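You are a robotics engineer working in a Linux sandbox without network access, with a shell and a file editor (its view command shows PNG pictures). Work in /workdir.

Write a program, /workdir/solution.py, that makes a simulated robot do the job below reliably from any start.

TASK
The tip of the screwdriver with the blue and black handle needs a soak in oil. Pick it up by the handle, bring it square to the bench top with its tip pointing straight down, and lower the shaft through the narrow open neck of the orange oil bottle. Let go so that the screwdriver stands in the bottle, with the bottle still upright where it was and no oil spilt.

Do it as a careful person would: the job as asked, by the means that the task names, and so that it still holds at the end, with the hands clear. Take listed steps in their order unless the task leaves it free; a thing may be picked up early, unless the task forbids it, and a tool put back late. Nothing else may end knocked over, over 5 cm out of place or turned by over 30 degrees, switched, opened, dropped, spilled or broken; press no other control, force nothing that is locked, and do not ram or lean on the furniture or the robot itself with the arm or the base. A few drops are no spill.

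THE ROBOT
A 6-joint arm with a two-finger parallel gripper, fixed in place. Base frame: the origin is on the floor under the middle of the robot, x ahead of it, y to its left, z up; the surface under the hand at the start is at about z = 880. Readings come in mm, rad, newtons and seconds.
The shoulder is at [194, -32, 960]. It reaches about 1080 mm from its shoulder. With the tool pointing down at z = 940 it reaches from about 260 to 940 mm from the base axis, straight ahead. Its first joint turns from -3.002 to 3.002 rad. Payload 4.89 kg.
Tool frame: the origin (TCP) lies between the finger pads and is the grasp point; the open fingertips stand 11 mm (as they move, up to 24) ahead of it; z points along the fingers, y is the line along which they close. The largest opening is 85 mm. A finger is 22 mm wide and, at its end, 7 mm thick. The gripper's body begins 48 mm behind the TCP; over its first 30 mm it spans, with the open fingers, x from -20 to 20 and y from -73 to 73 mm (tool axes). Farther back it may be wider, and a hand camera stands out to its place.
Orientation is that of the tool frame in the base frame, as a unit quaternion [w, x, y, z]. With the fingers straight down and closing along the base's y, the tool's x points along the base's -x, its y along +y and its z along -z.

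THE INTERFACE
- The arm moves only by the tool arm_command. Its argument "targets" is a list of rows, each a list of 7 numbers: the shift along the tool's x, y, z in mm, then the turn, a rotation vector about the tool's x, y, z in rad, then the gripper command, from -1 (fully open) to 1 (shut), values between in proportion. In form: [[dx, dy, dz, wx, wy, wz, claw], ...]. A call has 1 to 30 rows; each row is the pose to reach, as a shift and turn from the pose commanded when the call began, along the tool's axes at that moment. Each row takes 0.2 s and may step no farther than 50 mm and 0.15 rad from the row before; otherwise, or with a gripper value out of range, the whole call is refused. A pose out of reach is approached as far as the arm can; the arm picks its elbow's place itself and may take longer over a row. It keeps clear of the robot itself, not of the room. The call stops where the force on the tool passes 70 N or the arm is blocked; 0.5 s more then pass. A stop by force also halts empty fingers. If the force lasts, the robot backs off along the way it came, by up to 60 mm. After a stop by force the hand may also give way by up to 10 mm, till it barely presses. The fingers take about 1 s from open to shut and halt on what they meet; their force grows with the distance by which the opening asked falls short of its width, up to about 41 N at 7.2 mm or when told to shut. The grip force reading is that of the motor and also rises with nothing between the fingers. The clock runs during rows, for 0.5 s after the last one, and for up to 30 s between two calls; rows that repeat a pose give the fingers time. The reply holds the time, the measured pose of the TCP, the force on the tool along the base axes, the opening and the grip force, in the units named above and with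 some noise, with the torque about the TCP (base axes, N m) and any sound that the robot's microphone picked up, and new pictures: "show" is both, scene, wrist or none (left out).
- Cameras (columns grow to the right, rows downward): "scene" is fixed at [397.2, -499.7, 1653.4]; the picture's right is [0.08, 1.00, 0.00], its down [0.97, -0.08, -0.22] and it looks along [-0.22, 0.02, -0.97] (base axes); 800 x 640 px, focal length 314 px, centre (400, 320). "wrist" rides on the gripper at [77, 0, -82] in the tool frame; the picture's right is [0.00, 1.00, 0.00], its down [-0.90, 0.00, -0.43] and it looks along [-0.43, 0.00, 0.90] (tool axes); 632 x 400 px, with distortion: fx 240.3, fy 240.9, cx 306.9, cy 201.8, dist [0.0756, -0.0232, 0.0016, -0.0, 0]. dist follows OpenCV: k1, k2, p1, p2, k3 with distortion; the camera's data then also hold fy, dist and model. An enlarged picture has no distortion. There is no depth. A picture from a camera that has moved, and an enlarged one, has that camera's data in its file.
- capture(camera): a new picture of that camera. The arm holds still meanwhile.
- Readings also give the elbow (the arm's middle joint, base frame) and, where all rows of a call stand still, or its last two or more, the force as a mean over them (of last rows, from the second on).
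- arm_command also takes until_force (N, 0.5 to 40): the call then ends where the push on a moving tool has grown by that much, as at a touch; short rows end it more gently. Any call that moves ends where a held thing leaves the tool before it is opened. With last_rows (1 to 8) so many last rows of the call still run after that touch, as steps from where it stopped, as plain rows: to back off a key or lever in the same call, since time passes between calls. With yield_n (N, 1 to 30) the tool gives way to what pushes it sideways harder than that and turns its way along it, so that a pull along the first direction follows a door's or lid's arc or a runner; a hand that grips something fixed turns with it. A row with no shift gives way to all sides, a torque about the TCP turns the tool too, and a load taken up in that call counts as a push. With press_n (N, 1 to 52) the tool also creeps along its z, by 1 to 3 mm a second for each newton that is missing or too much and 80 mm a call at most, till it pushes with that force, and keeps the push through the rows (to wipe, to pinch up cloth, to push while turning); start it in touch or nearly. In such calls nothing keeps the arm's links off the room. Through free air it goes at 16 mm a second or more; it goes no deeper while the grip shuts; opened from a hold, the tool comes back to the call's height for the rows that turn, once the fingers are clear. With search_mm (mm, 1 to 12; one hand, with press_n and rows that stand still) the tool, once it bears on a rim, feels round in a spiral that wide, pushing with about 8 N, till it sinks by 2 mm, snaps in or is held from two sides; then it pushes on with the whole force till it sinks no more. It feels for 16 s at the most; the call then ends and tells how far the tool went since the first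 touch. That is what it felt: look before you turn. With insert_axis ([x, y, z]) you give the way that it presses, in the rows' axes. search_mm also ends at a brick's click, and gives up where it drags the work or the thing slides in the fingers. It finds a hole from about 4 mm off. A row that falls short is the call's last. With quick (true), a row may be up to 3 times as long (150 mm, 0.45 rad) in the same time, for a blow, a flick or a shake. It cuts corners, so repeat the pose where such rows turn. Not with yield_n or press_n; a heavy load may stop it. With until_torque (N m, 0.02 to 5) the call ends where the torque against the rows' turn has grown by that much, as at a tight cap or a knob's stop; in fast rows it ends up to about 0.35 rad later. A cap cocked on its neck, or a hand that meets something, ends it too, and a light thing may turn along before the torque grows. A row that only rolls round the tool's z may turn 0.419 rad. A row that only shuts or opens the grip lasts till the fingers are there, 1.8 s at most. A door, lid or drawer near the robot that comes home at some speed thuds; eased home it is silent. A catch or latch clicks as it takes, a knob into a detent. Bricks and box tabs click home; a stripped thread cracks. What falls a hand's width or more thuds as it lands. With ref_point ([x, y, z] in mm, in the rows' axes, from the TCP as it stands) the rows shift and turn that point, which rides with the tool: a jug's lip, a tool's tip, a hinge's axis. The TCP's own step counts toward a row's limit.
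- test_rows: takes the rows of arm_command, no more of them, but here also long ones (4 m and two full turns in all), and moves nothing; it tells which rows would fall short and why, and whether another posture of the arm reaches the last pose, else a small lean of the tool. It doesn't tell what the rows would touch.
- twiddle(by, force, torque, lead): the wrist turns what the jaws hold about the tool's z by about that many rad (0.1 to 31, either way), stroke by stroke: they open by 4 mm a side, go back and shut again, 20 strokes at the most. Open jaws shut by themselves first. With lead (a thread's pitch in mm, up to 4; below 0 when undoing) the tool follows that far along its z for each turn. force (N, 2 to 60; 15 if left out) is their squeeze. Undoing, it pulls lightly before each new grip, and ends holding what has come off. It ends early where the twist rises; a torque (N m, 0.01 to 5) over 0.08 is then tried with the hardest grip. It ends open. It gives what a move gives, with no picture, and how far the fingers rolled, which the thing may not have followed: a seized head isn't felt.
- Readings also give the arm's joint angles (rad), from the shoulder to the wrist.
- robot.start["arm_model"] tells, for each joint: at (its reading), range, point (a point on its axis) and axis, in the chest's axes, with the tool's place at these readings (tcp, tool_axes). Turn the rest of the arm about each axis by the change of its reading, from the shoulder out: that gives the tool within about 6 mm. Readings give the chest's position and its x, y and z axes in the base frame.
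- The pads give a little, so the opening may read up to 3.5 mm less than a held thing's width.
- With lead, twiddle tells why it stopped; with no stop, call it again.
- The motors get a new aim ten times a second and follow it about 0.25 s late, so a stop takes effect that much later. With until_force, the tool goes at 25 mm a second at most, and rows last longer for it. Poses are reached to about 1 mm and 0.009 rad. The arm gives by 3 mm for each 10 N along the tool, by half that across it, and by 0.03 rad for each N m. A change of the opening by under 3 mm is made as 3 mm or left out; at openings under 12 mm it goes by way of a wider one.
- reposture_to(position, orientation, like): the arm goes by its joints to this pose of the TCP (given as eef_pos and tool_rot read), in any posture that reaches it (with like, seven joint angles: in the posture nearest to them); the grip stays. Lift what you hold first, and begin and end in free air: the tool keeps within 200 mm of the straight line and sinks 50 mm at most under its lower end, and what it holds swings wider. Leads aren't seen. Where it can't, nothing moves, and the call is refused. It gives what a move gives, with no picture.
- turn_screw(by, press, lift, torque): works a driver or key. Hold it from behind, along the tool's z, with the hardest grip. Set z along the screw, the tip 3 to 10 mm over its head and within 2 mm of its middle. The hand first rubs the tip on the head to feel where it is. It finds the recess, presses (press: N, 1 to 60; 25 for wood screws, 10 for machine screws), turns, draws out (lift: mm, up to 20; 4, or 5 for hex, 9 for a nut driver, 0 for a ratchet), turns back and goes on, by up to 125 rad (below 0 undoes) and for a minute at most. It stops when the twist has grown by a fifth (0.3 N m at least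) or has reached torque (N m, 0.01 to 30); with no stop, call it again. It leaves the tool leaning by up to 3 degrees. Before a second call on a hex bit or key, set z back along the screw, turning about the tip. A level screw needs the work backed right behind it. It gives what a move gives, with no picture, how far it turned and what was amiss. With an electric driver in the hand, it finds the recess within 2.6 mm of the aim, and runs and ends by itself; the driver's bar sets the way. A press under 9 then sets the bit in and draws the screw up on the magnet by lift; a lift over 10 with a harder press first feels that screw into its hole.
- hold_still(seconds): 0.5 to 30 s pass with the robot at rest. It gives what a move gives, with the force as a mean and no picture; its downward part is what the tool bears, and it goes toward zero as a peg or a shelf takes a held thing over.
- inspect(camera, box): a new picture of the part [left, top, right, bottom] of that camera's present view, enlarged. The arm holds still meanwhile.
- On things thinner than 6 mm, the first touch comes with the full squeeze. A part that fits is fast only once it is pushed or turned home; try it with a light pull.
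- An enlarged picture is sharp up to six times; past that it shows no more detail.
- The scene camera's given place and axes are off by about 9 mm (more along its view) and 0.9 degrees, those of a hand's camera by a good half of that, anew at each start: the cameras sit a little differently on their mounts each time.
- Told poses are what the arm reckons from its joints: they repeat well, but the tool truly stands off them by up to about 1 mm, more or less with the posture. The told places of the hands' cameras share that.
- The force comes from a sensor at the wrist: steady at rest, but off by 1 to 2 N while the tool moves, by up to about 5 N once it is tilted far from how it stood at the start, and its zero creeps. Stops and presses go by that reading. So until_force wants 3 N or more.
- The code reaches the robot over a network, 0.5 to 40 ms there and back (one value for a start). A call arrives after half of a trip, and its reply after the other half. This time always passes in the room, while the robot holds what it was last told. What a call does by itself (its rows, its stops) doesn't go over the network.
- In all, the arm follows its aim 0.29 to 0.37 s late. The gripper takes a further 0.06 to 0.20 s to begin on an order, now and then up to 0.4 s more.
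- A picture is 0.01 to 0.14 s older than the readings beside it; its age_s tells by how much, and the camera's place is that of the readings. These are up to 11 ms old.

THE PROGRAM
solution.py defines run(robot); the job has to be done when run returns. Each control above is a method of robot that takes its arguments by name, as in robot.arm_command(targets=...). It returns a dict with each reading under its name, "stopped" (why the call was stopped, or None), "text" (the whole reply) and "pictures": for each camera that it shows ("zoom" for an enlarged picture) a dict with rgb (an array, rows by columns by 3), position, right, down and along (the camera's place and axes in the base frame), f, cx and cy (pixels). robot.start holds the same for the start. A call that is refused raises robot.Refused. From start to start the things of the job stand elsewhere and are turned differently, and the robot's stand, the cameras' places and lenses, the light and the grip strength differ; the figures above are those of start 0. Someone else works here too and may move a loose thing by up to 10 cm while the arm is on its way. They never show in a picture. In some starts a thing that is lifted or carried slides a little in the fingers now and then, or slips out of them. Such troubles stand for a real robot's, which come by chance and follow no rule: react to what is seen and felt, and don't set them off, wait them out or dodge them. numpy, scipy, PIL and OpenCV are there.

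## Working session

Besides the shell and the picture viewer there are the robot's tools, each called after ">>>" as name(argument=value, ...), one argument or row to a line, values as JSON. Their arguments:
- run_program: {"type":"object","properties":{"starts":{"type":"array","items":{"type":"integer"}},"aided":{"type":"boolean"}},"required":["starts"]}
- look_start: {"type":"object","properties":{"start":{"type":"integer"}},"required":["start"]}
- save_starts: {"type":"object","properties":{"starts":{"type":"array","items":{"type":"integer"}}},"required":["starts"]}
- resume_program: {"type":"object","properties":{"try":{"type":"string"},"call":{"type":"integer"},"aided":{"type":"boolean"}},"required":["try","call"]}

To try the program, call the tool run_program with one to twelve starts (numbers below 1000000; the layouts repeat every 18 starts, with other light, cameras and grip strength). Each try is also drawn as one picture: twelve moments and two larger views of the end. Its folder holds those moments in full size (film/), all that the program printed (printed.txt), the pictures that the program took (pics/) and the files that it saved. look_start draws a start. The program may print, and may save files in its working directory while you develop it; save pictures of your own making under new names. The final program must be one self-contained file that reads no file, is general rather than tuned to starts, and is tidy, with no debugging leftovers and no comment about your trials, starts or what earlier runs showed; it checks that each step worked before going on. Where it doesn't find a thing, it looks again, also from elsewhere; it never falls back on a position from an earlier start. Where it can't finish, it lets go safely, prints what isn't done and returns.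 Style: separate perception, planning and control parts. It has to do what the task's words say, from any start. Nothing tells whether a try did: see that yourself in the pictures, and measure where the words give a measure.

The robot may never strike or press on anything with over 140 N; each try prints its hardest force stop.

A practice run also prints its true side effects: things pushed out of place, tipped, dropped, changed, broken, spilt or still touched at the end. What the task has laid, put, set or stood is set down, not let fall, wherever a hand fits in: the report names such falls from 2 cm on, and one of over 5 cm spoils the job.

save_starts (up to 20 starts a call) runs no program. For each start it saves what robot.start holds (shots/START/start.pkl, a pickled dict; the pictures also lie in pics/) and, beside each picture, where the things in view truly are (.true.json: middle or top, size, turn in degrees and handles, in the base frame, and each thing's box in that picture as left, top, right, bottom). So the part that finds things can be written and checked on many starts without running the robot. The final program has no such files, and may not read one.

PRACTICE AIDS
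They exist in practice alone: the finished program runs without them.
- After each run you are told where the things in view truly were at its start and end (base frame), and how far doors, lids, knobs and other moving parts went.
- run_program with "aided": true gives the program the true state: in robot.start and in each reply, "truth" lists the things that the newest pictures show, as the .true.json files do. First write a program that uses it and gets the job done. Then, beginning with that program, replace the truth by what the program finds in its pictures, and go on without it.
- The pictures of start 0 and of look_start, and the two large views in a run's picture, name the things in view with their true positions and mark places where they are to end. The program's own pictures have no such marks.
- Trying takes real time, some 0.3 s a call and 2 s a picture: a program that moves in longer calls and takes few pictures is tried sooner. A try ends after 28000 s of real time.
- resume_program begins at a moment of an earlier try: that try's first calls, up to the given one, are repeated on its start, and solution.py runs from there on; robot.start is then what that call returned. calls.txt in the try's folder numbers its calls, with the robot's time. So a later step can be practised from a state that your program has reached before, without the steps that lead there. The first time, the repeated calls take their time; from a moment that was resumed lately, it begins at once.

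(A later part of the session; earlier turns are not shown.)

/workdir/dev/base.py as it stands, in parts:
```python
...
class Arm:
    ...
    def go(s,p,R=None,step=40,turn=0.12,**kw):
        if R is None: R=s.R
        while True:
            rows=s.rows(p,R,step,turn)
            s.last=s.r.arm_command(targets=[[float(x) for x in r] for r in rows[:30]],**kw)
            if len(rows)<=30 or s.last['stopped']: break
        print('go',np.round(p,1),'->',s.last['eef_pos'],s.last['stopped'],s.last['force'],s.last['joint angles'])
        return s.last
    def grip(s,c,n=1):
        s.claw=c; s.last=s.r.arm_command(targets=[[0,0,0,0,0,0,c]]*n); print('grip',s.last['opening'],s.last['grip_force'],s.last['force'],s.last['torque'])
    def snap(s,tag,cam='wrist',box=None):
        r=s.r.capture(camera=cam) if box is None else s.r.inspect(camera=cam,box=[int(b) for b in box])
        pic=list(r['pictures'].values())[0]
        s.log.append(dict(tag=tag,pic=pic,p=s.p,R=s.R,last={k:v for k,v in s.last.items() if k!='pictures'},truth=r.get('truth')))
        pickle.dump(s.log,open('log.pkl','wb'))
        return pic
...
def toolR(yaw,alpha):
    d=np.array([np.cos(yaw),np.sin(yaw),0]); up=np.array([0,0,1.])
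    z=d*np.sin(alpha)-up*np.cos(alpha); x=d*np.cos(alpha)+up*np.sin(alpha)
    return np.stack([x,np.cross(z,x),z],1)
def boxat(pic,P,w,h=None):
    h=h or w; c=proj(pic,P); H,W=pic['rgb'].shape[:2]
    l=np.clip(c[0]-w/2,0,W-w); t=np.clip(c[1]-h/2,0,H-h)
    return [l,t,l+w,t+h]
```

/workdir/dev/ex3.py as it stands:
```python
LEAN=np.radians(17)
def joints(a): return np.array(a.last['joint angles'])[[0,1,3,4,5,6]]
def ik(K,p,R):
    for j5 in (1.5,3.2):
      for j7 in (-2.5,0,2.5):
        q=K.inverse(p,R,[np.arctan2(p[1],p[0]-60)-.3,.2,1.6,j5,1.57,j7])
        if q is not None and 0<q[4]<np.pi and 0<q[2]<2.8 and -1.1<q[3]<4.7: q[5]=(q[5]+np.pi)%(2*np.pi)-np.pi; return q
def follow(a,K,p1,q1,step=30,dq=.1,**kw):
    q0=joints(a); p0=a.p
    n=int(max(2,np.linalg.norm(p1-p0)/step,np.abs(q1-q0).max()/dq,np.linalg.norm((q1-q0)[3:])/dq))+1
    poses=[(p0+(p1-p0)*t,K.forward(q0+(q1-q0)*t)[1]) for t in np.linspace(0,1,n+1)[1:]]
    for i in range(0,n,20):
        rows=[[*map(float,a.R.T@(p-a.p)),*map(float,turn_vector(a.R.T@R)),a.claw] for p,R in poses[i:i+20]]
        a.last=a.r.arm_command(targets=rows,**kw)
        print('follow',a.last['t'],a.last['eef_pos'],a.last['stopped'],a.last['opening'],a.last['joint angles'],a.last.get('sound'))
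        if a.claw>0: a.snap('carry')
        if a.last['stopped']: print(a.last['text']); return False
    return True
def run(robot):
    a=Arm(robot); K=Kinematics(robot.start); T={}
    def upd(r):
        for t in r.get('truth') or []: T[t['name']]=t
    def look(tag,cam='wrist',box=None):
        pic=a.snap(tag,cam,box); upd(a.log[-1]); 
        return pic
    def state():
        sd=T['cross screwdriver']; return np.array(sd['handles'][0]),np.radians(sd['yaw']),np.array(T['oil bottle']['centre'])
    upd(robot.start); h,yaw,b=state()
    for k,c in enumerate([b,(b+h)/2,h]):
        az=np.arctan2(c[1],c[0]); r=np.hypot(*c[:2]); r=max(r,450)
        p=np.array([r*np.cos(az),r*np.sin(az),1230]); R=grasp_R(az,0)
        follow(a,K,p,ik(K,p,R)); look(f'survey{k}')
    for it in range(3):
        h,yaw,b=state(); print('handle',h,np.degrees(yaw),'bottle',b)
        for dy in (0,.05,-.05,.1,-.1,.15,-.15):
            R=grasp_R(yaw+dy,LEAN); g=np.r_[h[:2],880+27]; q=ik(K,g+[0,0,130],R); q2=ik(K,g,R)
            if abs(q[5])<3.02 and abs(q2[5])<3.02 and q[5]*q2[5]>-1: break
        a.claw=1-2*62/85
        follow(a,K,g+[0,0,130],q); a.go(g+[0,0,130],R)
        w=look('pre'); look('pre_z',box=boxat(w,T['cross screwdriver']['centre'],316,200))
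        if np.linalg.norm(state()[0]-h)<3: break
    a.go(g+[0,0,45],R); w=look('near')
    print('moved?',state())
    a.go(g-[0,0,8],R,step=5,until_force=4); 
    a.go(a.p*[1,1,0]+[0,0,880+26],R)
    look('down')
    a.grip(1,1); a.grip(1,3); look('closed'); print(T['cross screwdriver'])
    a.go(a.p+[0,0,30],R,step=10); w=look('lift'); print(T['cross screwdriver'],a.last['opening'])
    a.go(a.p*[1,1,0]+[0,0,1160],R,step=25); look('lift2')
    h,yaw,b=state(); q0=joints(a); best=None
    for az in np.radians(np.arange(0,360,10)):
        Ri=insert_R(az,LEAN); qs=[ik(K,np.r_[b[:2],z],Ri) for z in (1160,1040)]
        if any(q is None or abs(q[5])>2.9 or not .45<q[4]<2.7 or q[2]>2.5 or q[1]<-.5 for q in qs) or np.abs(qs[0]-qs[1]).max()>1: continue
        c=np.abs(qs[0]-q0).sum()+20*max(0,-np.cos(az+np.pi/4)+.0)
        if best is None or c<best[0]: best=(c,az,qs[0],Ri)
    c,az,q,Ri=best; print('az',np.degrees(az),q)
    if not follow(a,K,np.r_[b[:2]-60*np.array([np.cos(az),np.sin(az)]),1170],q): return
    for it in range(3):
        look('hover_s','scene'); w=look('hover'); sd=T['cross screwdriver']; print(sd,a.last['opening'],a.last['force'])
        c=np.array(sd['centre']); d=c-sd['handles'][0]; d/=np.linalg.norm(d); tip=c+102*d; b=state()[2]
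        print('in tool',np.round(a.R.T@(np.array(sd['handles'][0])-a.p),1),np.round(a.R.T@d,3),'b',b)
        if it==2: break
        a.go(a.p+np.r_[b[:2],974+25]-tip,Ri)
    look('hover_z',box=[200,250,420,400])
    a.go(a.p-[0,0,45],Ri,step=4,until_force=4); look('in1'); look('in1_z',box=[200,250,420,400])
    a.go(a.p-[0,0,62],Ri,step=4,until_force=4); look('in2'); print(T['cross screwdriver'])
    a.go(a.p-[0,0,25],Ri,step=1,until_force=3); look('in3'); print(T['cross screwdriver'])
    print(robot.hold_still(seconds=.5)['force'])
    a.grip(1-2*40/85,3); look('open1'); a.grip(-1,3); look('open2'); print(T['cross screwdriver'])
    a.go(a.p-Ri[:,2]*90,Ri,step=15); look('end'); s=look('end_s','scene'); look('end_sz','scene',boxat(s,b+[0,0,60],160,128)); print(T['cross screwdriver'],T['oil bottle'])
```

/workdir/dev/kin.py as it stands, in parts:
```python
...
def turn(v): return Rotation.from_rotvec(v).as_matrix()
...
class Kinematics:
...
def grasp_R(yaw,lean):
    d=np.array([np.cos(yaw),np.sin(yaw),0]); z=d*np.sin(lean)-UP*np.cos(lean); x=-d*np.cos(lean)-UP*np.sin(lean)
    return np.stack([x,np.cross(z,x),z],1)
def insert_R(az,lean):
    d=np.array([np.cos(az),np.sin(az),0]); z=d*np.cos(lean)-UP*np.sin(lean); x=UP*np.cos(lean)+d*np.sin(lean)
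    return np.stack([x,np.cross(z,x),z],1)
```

View /workdir/m0.jpg

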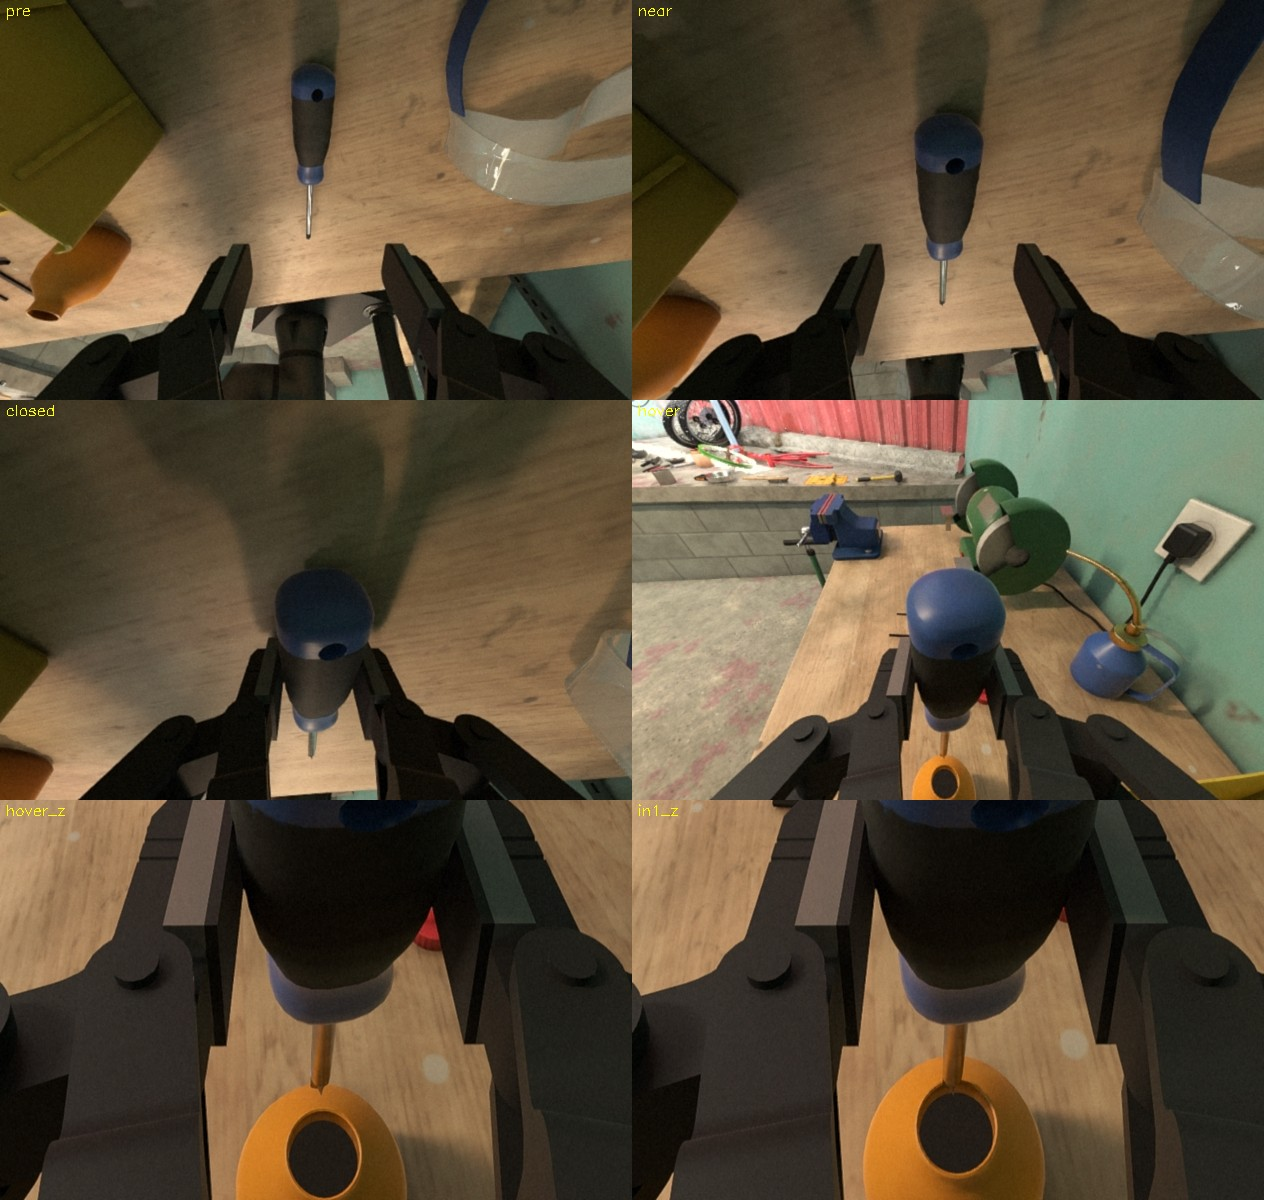

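```bash
cd /workdir; python3 - <<'E'
src=open('dev/ex3.py').read()
head=src[:src.index('def run(robot)')]
open('dev/ex4.py','w').write(head+'''
def run(robot):
    a=Arm(robot); K=Kinematics(robot.start); T={t['name']:t for t in robot.start['truth']}
    sd=T['cross screwdriver']; h=np.array(sd['handles'][0]); yaw=np.radians(sd['yaw']); c=np.array(sd['centre'])
    cam=np.array([77,0,-82.])
    for k,al in enumerate((0,30,50)):
        R=toolR(yaw-np.pi/2,np.radians(al)); v=R@np.array([-.43,0,.903])
        a.go(a.p*[1,1,0]+[0,0,1150]); a.go((c-v*230-R@cam)*[1,1,0]+[0,0,1150],R); a.go(c-v*230-R@cam,R)
        w=a.snap(f'lie{k}'); a.snap(f'lie{k}z',box=boxat(w,c,240,152))
    a.go(a.p*[1,1,0]+[0,0,1150])
    R=grasp_R(yaw,0); g=np.r_[h[:2],906]; a.claw=1-2*62/85
    follow(a,K,g+[0,0,130],ik(K,g+[0,0,130],R)); a.go(g+[0,0,130],R); a.go(g,R,step=10); a.grip(1,1); a.grip(1,3)
    a.go(g+[0,0,380],R,step=20)
    p=np.array([400,-480,1330.]); R1=grasp_R(np.radians(-60),0)
    follow(a,K,p,ik(K,p,R1))
    for k,roll in enumerate((90,60)):
        R=R1@turn([np.radians(roll),0,0]); a.go(p+R[:,0]*56,R); a.go(p+R[:,0]*56,R)
        s=a.snap('scene','scene'); a.snap(f'side{k}','scene',boxat(s,p,250,200)); print(a.log[-1]['truth'][0])
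''')
E
cat dev/base.py dev/kin.py dev/ex4.py > solution.py
```

```text
(no output)
```

>>> run_program(
  starts=[0],
  aided=true,
)

```text
start 0: the program ran to its end; ended at 49 s after 35 calls; force stops 0; side effects: screwdriver is still touched; picture: runs/005_start0/film.png
truly, at the start (base frame, mm): cross screwdriver middle [328.0, -517.0, 895.0], turned 119.0 degrees; oil bottle middle [507.0, -299.0, 927.0], turned 129.0 degrees; safety goggles middle [224.0, -691.0, 917.0], turned -135.0 degrees
truly, at the end (base frame, mm): cross screwdriver middle [391.0, -484.0, 1325.0], turned -60.0 degrees; oil bottle middle [507.0, -299.0, 927.0], turned 129.0 degrees
6, 1.538, 1.573, 1.346]
go [ 289.6 -538.3 1150. ] -> [289.6, -538.5, 1149.4] None [0.1, 1.0, 1.2] [-1.59, 0.257, 0.0, 1.278, 1.246, 1.115, 0.981]
go [ 289.6 -538.3 1014.8] -> [289.3, -538.8, 1014.0] None [0.0, 0.8, 1.0] [-1.588, 0.298, 0.0, 1.569, 1.585, 1.124, 0.983]
go [ 289.3 -538.8 1150. ] -> [289.2, -538.2, 1150.9] None [0.2, 0.8, 0.5] [-1.588, 0.253, 0.0, 1.274, 1.25, 1.126, 0.986]
go [ 256.1 -556.9 1150. ] -> [256.2, -557.4, 1150.0] None [1.0, 2.0, 1.6] [-1.728, 0.387, 0.0, 1.155, 0.913, 0.92, 0.689]
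go [ 256.1 -556.9  992.6] -> [256.2, -556.5, 991.9] None [0.7, 1.6, 2.2] [-1.726, 0.454, 0.0, 1.47, 1.285, 0.923, 0.689]
go [ 256.2 -556.5 1150. ] -> [256.3, -555.1, 1150.2] None [0.5, 1.9, 2.0] [-1.726, 0.384, 0.0, 1.157, 0.913, 0.927, 0.695]
follow 22.2 [335.8, -563.5, 1059.3] None 62.4 [-1.382, 0.354, 0.0, 1.34, 1.567, 1.44, 2.463] None
follow 23.8 [354.8, -567.4, 1036.4] None 62.4 [-1.304, 0.339, 0.0, 1.445, 1.785, 1.571, 2.906] None
go [ 355. -566. 1036.] -> [354.7, -565.9, 1035.9] None [-0.1, -0.1, -0.1] [-1.302, 0.335, 0.0, 1.452, 1.792, 1.571, 2.906]
go [ 355. -566.  906.] -> [354.6, -565.5, 905.4] None [0.1, -0.1, 0.5] [-1.302, 0.447, 0.0, 1.649, 2.098, 1.571, 2.897]
grip 33.3 40.9 [-0.3, -0.5, 0.6] [0.0, -0.02, 0.01]
grip 33.3 41.4 [-0.3, -0.3, 0.2] [-0.03, -0.02, 0.01]
go [ 355. -566. 1286.] -> [356.2, -565.6, 1285.5] None [0.0, 0.0, -1.2] [-1.297, 0.431, 0.0, 0.66, 1.087, 1.576, 2.911]
follow 39.8 [384.5, -510.5, 1314.9] None 33.3 [-1.23, 0.37, 0.0, 0.663, 1.03, 1.567, 0.937] None
follow 42.6 [400.6, -480.1, 1329.3] None 33.3 [-1.182, 0.344, 0.0, 0.658, 1.002, 1.574, -0.134] None
go [ 372.  -431.5 1330. ] -> [375.8, -438.3, 1330.3] None [3.0, -0.9, 0.6] [-0.773, 0.361, 0.0, 0.941, 0.463, 2.784, 0.871]
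go [ 372.  -431.5 1330. ] -> [375.7, -438.2, 1330.3] None [3.1, -0.8, 0.6] [-0.775, 0.361, 0.0, 0.941, 0.464, 2.784, 0.871]
{'name': 'cross screwdriver', 'centre': [395.0, -492.0, 1328.0], 'size': [204.0, 34.0, 31.0], 'yaw': -60.0, 'tilt': 76, 'foot_top_z': [1307.0, 1348.0], 'handles': [[366.0, -443.0, 1328.0]]}
go [ 372.  -431.5 1330. ] -> [372.4, -432.1, 1329.8] None [2.2, -1.0, -0.4] [-0.812, 0.264, 0.0, 1.005, 0.881, 2.578, 0.449]
go [ 372.  -431.5 1330. ] -> [371.5, -431.0, 1330.4] None [2.0, -1.3, -0.1] [-0.813, 0.257, 0.0, 1.011, 0.894, 2.573, 0.442]
{'name': 'cross screwdriver', 'centre': [391.0, -484.0, 1325.0], 'size': [204.0, 34.0, 31.0], 'yaw': -60.0, 'tilt': 59, 'foot_top_z': [1302.0, 1348.0], 'handles': [[363.0, -435.0, 1325.0]]}
```

```bash
cd /workdir; cat > dev/sdprof.py <<'E'
import pickle,cv2,numpy as np,sys
sys.path.insert(0,'dev')
L={e['tag']:e for e in pickle.load(open('runs/005_start0/log.pkl','rb'))}
out=[]
def rect(p,o,ex,ey,res=.16):
    X,Y=np.meshgrid(np.arange(-115,115,res),np.arange(26,-26,-res))
    P=o+X[...,None]*ex+Y[...,None]*ey-p['position']
    z=P@p['along']; x=p['cx']+p['f']*(P@p['right'])/z; y=p['cy']+p['f']*(P@p['down'])/z
    im=cv2.remap(p['rgb'][:,:,::-1].copy(),x.astype('f4'),y.astype('f4'),cv2.INTER_CUBIC)
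    im=(255*(im/255.)**.7).astype('u1')
    for s in range(-110,115,10):
        for t in (-20,-10,0,10,20): cv2.drawMarker(im,(int((s+115)/res),int((26-t)/res)),(0,0,255),0,5)
        cv2.putText(im,str(s),(int((s+115)/res),12),0,.4,(0,0,255))
    return im
e=L['side0']; out.append(rect(e['pic'],e['p']-e['R'][:,0]*56+e['R'][:,2]*10,-e['R'][:,0],-e['R'][:,2]))
yaw=np.radians(119); d=np.array([np.cos(yaw),np.sin(yaw),0]); c=np.array([328,-517,895.])
for k in (0,1,2):
    p=L[f'lie{k}z']['pic']; ey=np.cross(d,p['along']); ey/=np.linalg.norm(ey); print(ey)
    out.append(rect(p,c,d,ey))
cv2.imwrite('m0.jpg',np.vstack(out))
E
python3 dev/sdprof.py
```

```text
[-0.78870606 -0.43718691  0.43221564]
[-0.87194801 -0.48332867 -0.0781029 ]
[-0.79509372 -0.44072765 -0.41663548]
```

View /workdir/m0.jpg

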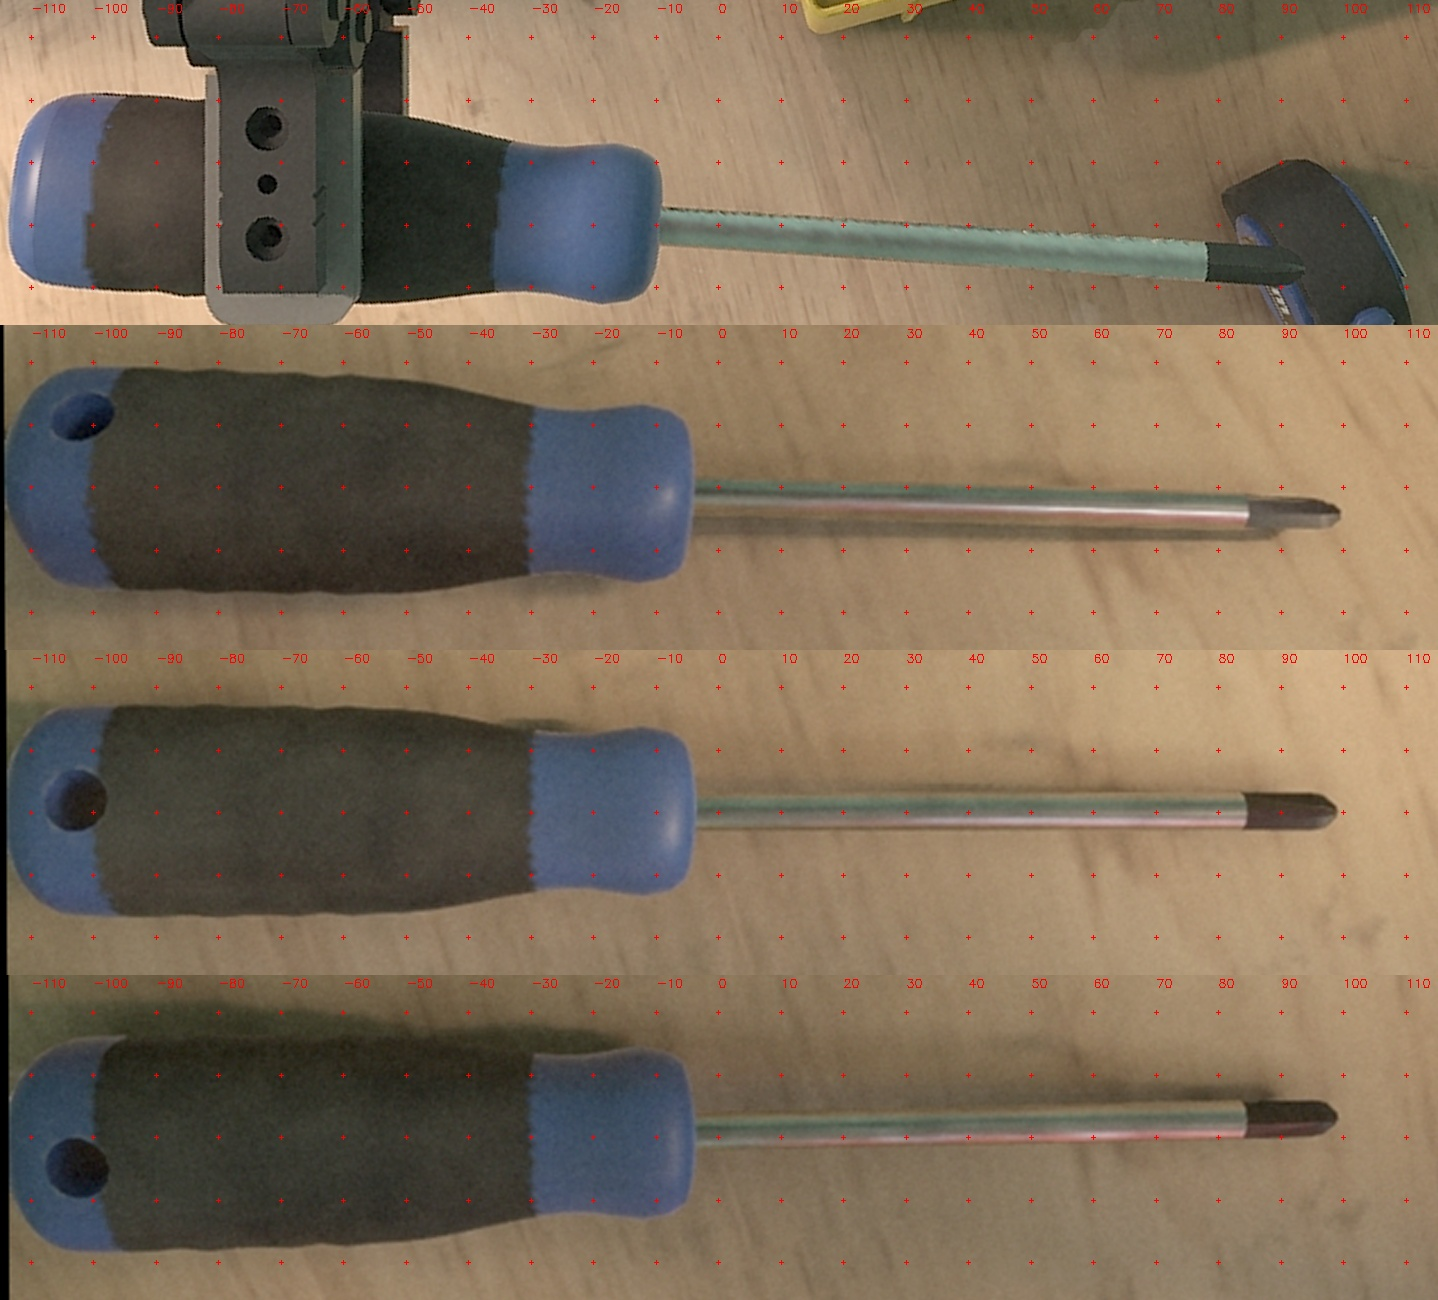

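```bash
cd /workdir; python3 - <<'E'
s=open('dev/ex3.py').read()
s=s.replace("LEAN=np.radians(17)","LEAN=np.radians(15); LI=np.radians(18)")
s=s.replace("insert_R(az,LEAN)","insert_R(az,LI)")
s=s.replace("tip=c+102*d;","dn=a.R[:,2]-d*(d@a.R[:,2]); dn/=np.linalg.norm(dn); tip=c+102*d+9.2*dn;")
s=s.replace("print(sd,a.last['opening'],a.last['force'])","print(a.last['opening'],a.last['force'])")
s=s.replace("print(T['cross screwdriver'])","brief()").replace("print(T['cross screwdriver'],a.last['opening'])","brief()").replace("print(T['cross screwdriver'],T['oil bottle'])","brief()")
s=s.replace("    def state():","""    def brief():
        sd=T['cross screwdriver']; c=np.array(sd['centre']); h=np.array(sd['handles'][0]); print('  t',a.last['t'],'sd',c,h,'in tool',np.round(a.R.T@(h-a.p),1),np.round(a.R.T@(c-h)/np.linalg.norm(c-h),3),'bottle',T['oil bottle']['centre'],T['oil bottle']['tilt'])
    def state():""")
s=s.replace("look('closed');","look('closed'); look('closed_z',box=[150,150,470,400]);")
s=s.replace("look('lift2')","look('lift2'); look('lift2_z',box=[150,150,470,400]); brief()")
s=s.replace("look('hover_z',box=[200,250,420,400])","look('hover_z',box=[230,300,388,400]); look('hover_z2',box=[150,150,470,400])")
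s=s.replace("a.go(a.p-[0,0,45],Ri,step=4,until_force=4); look('in1'); look('in1_z',box=[200,250,420,400])","a.go(a.p-[0,0,45],Ri,step=4,until_force=4); look('in1'); look('in1_z',box=[230,300,388,400]); brief()\n    if a.last['stopped']: return")
s=s.replace("look('in2');","look('in2'); look('in2_z',box=[150,150,470,400]);")
s=s.replace("look(f'survey{k}')","w=look(f'survey{k}'); brief()")
s=s.replace("if not follow(a,K,np.r_[b[:2]-60*np.array([np.cos(az),np.sin(az)]),1170],q): return","if not follow(a,K,np.r_[b[:2]-60*np.array([np.cos(az),np.sin(az)]),1170],q): robot.hold_still(seconds=2); look('lost'); look('lost_s','scene'); brief(); return")
s=s.replace("print('follow',a.last['t'],a.last['eef_pos'],a.last['stopped'],a.last['opening'],a.last['joint angles'],a.last.get('sound'))","print('follow',a.last['t'],a.last['eef_pos'],a.last['stopped'],a.last['opening'],a.last.get('sound'))")
s+="    print(' '*900)\n"
open('dev/ex3.py','w').write(s)
b=open('dev/base.py').read()
b=b.replace("print('go',np.round(p,1),'->',s.last['eef_pos'],s.last['stopped'],s.last['force'],s.last['joint angles'])","print('go',s.last['t'],s.last['eef_pos'],(s.last['stopped'] or '')[:90],s.last['force'],s.last['opening'])")
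open('dev/base.py','w').write(b)
E
cat dev/base.py dev/kin.py dev/ex3.py > solution.py
```

```text
(no output)
```

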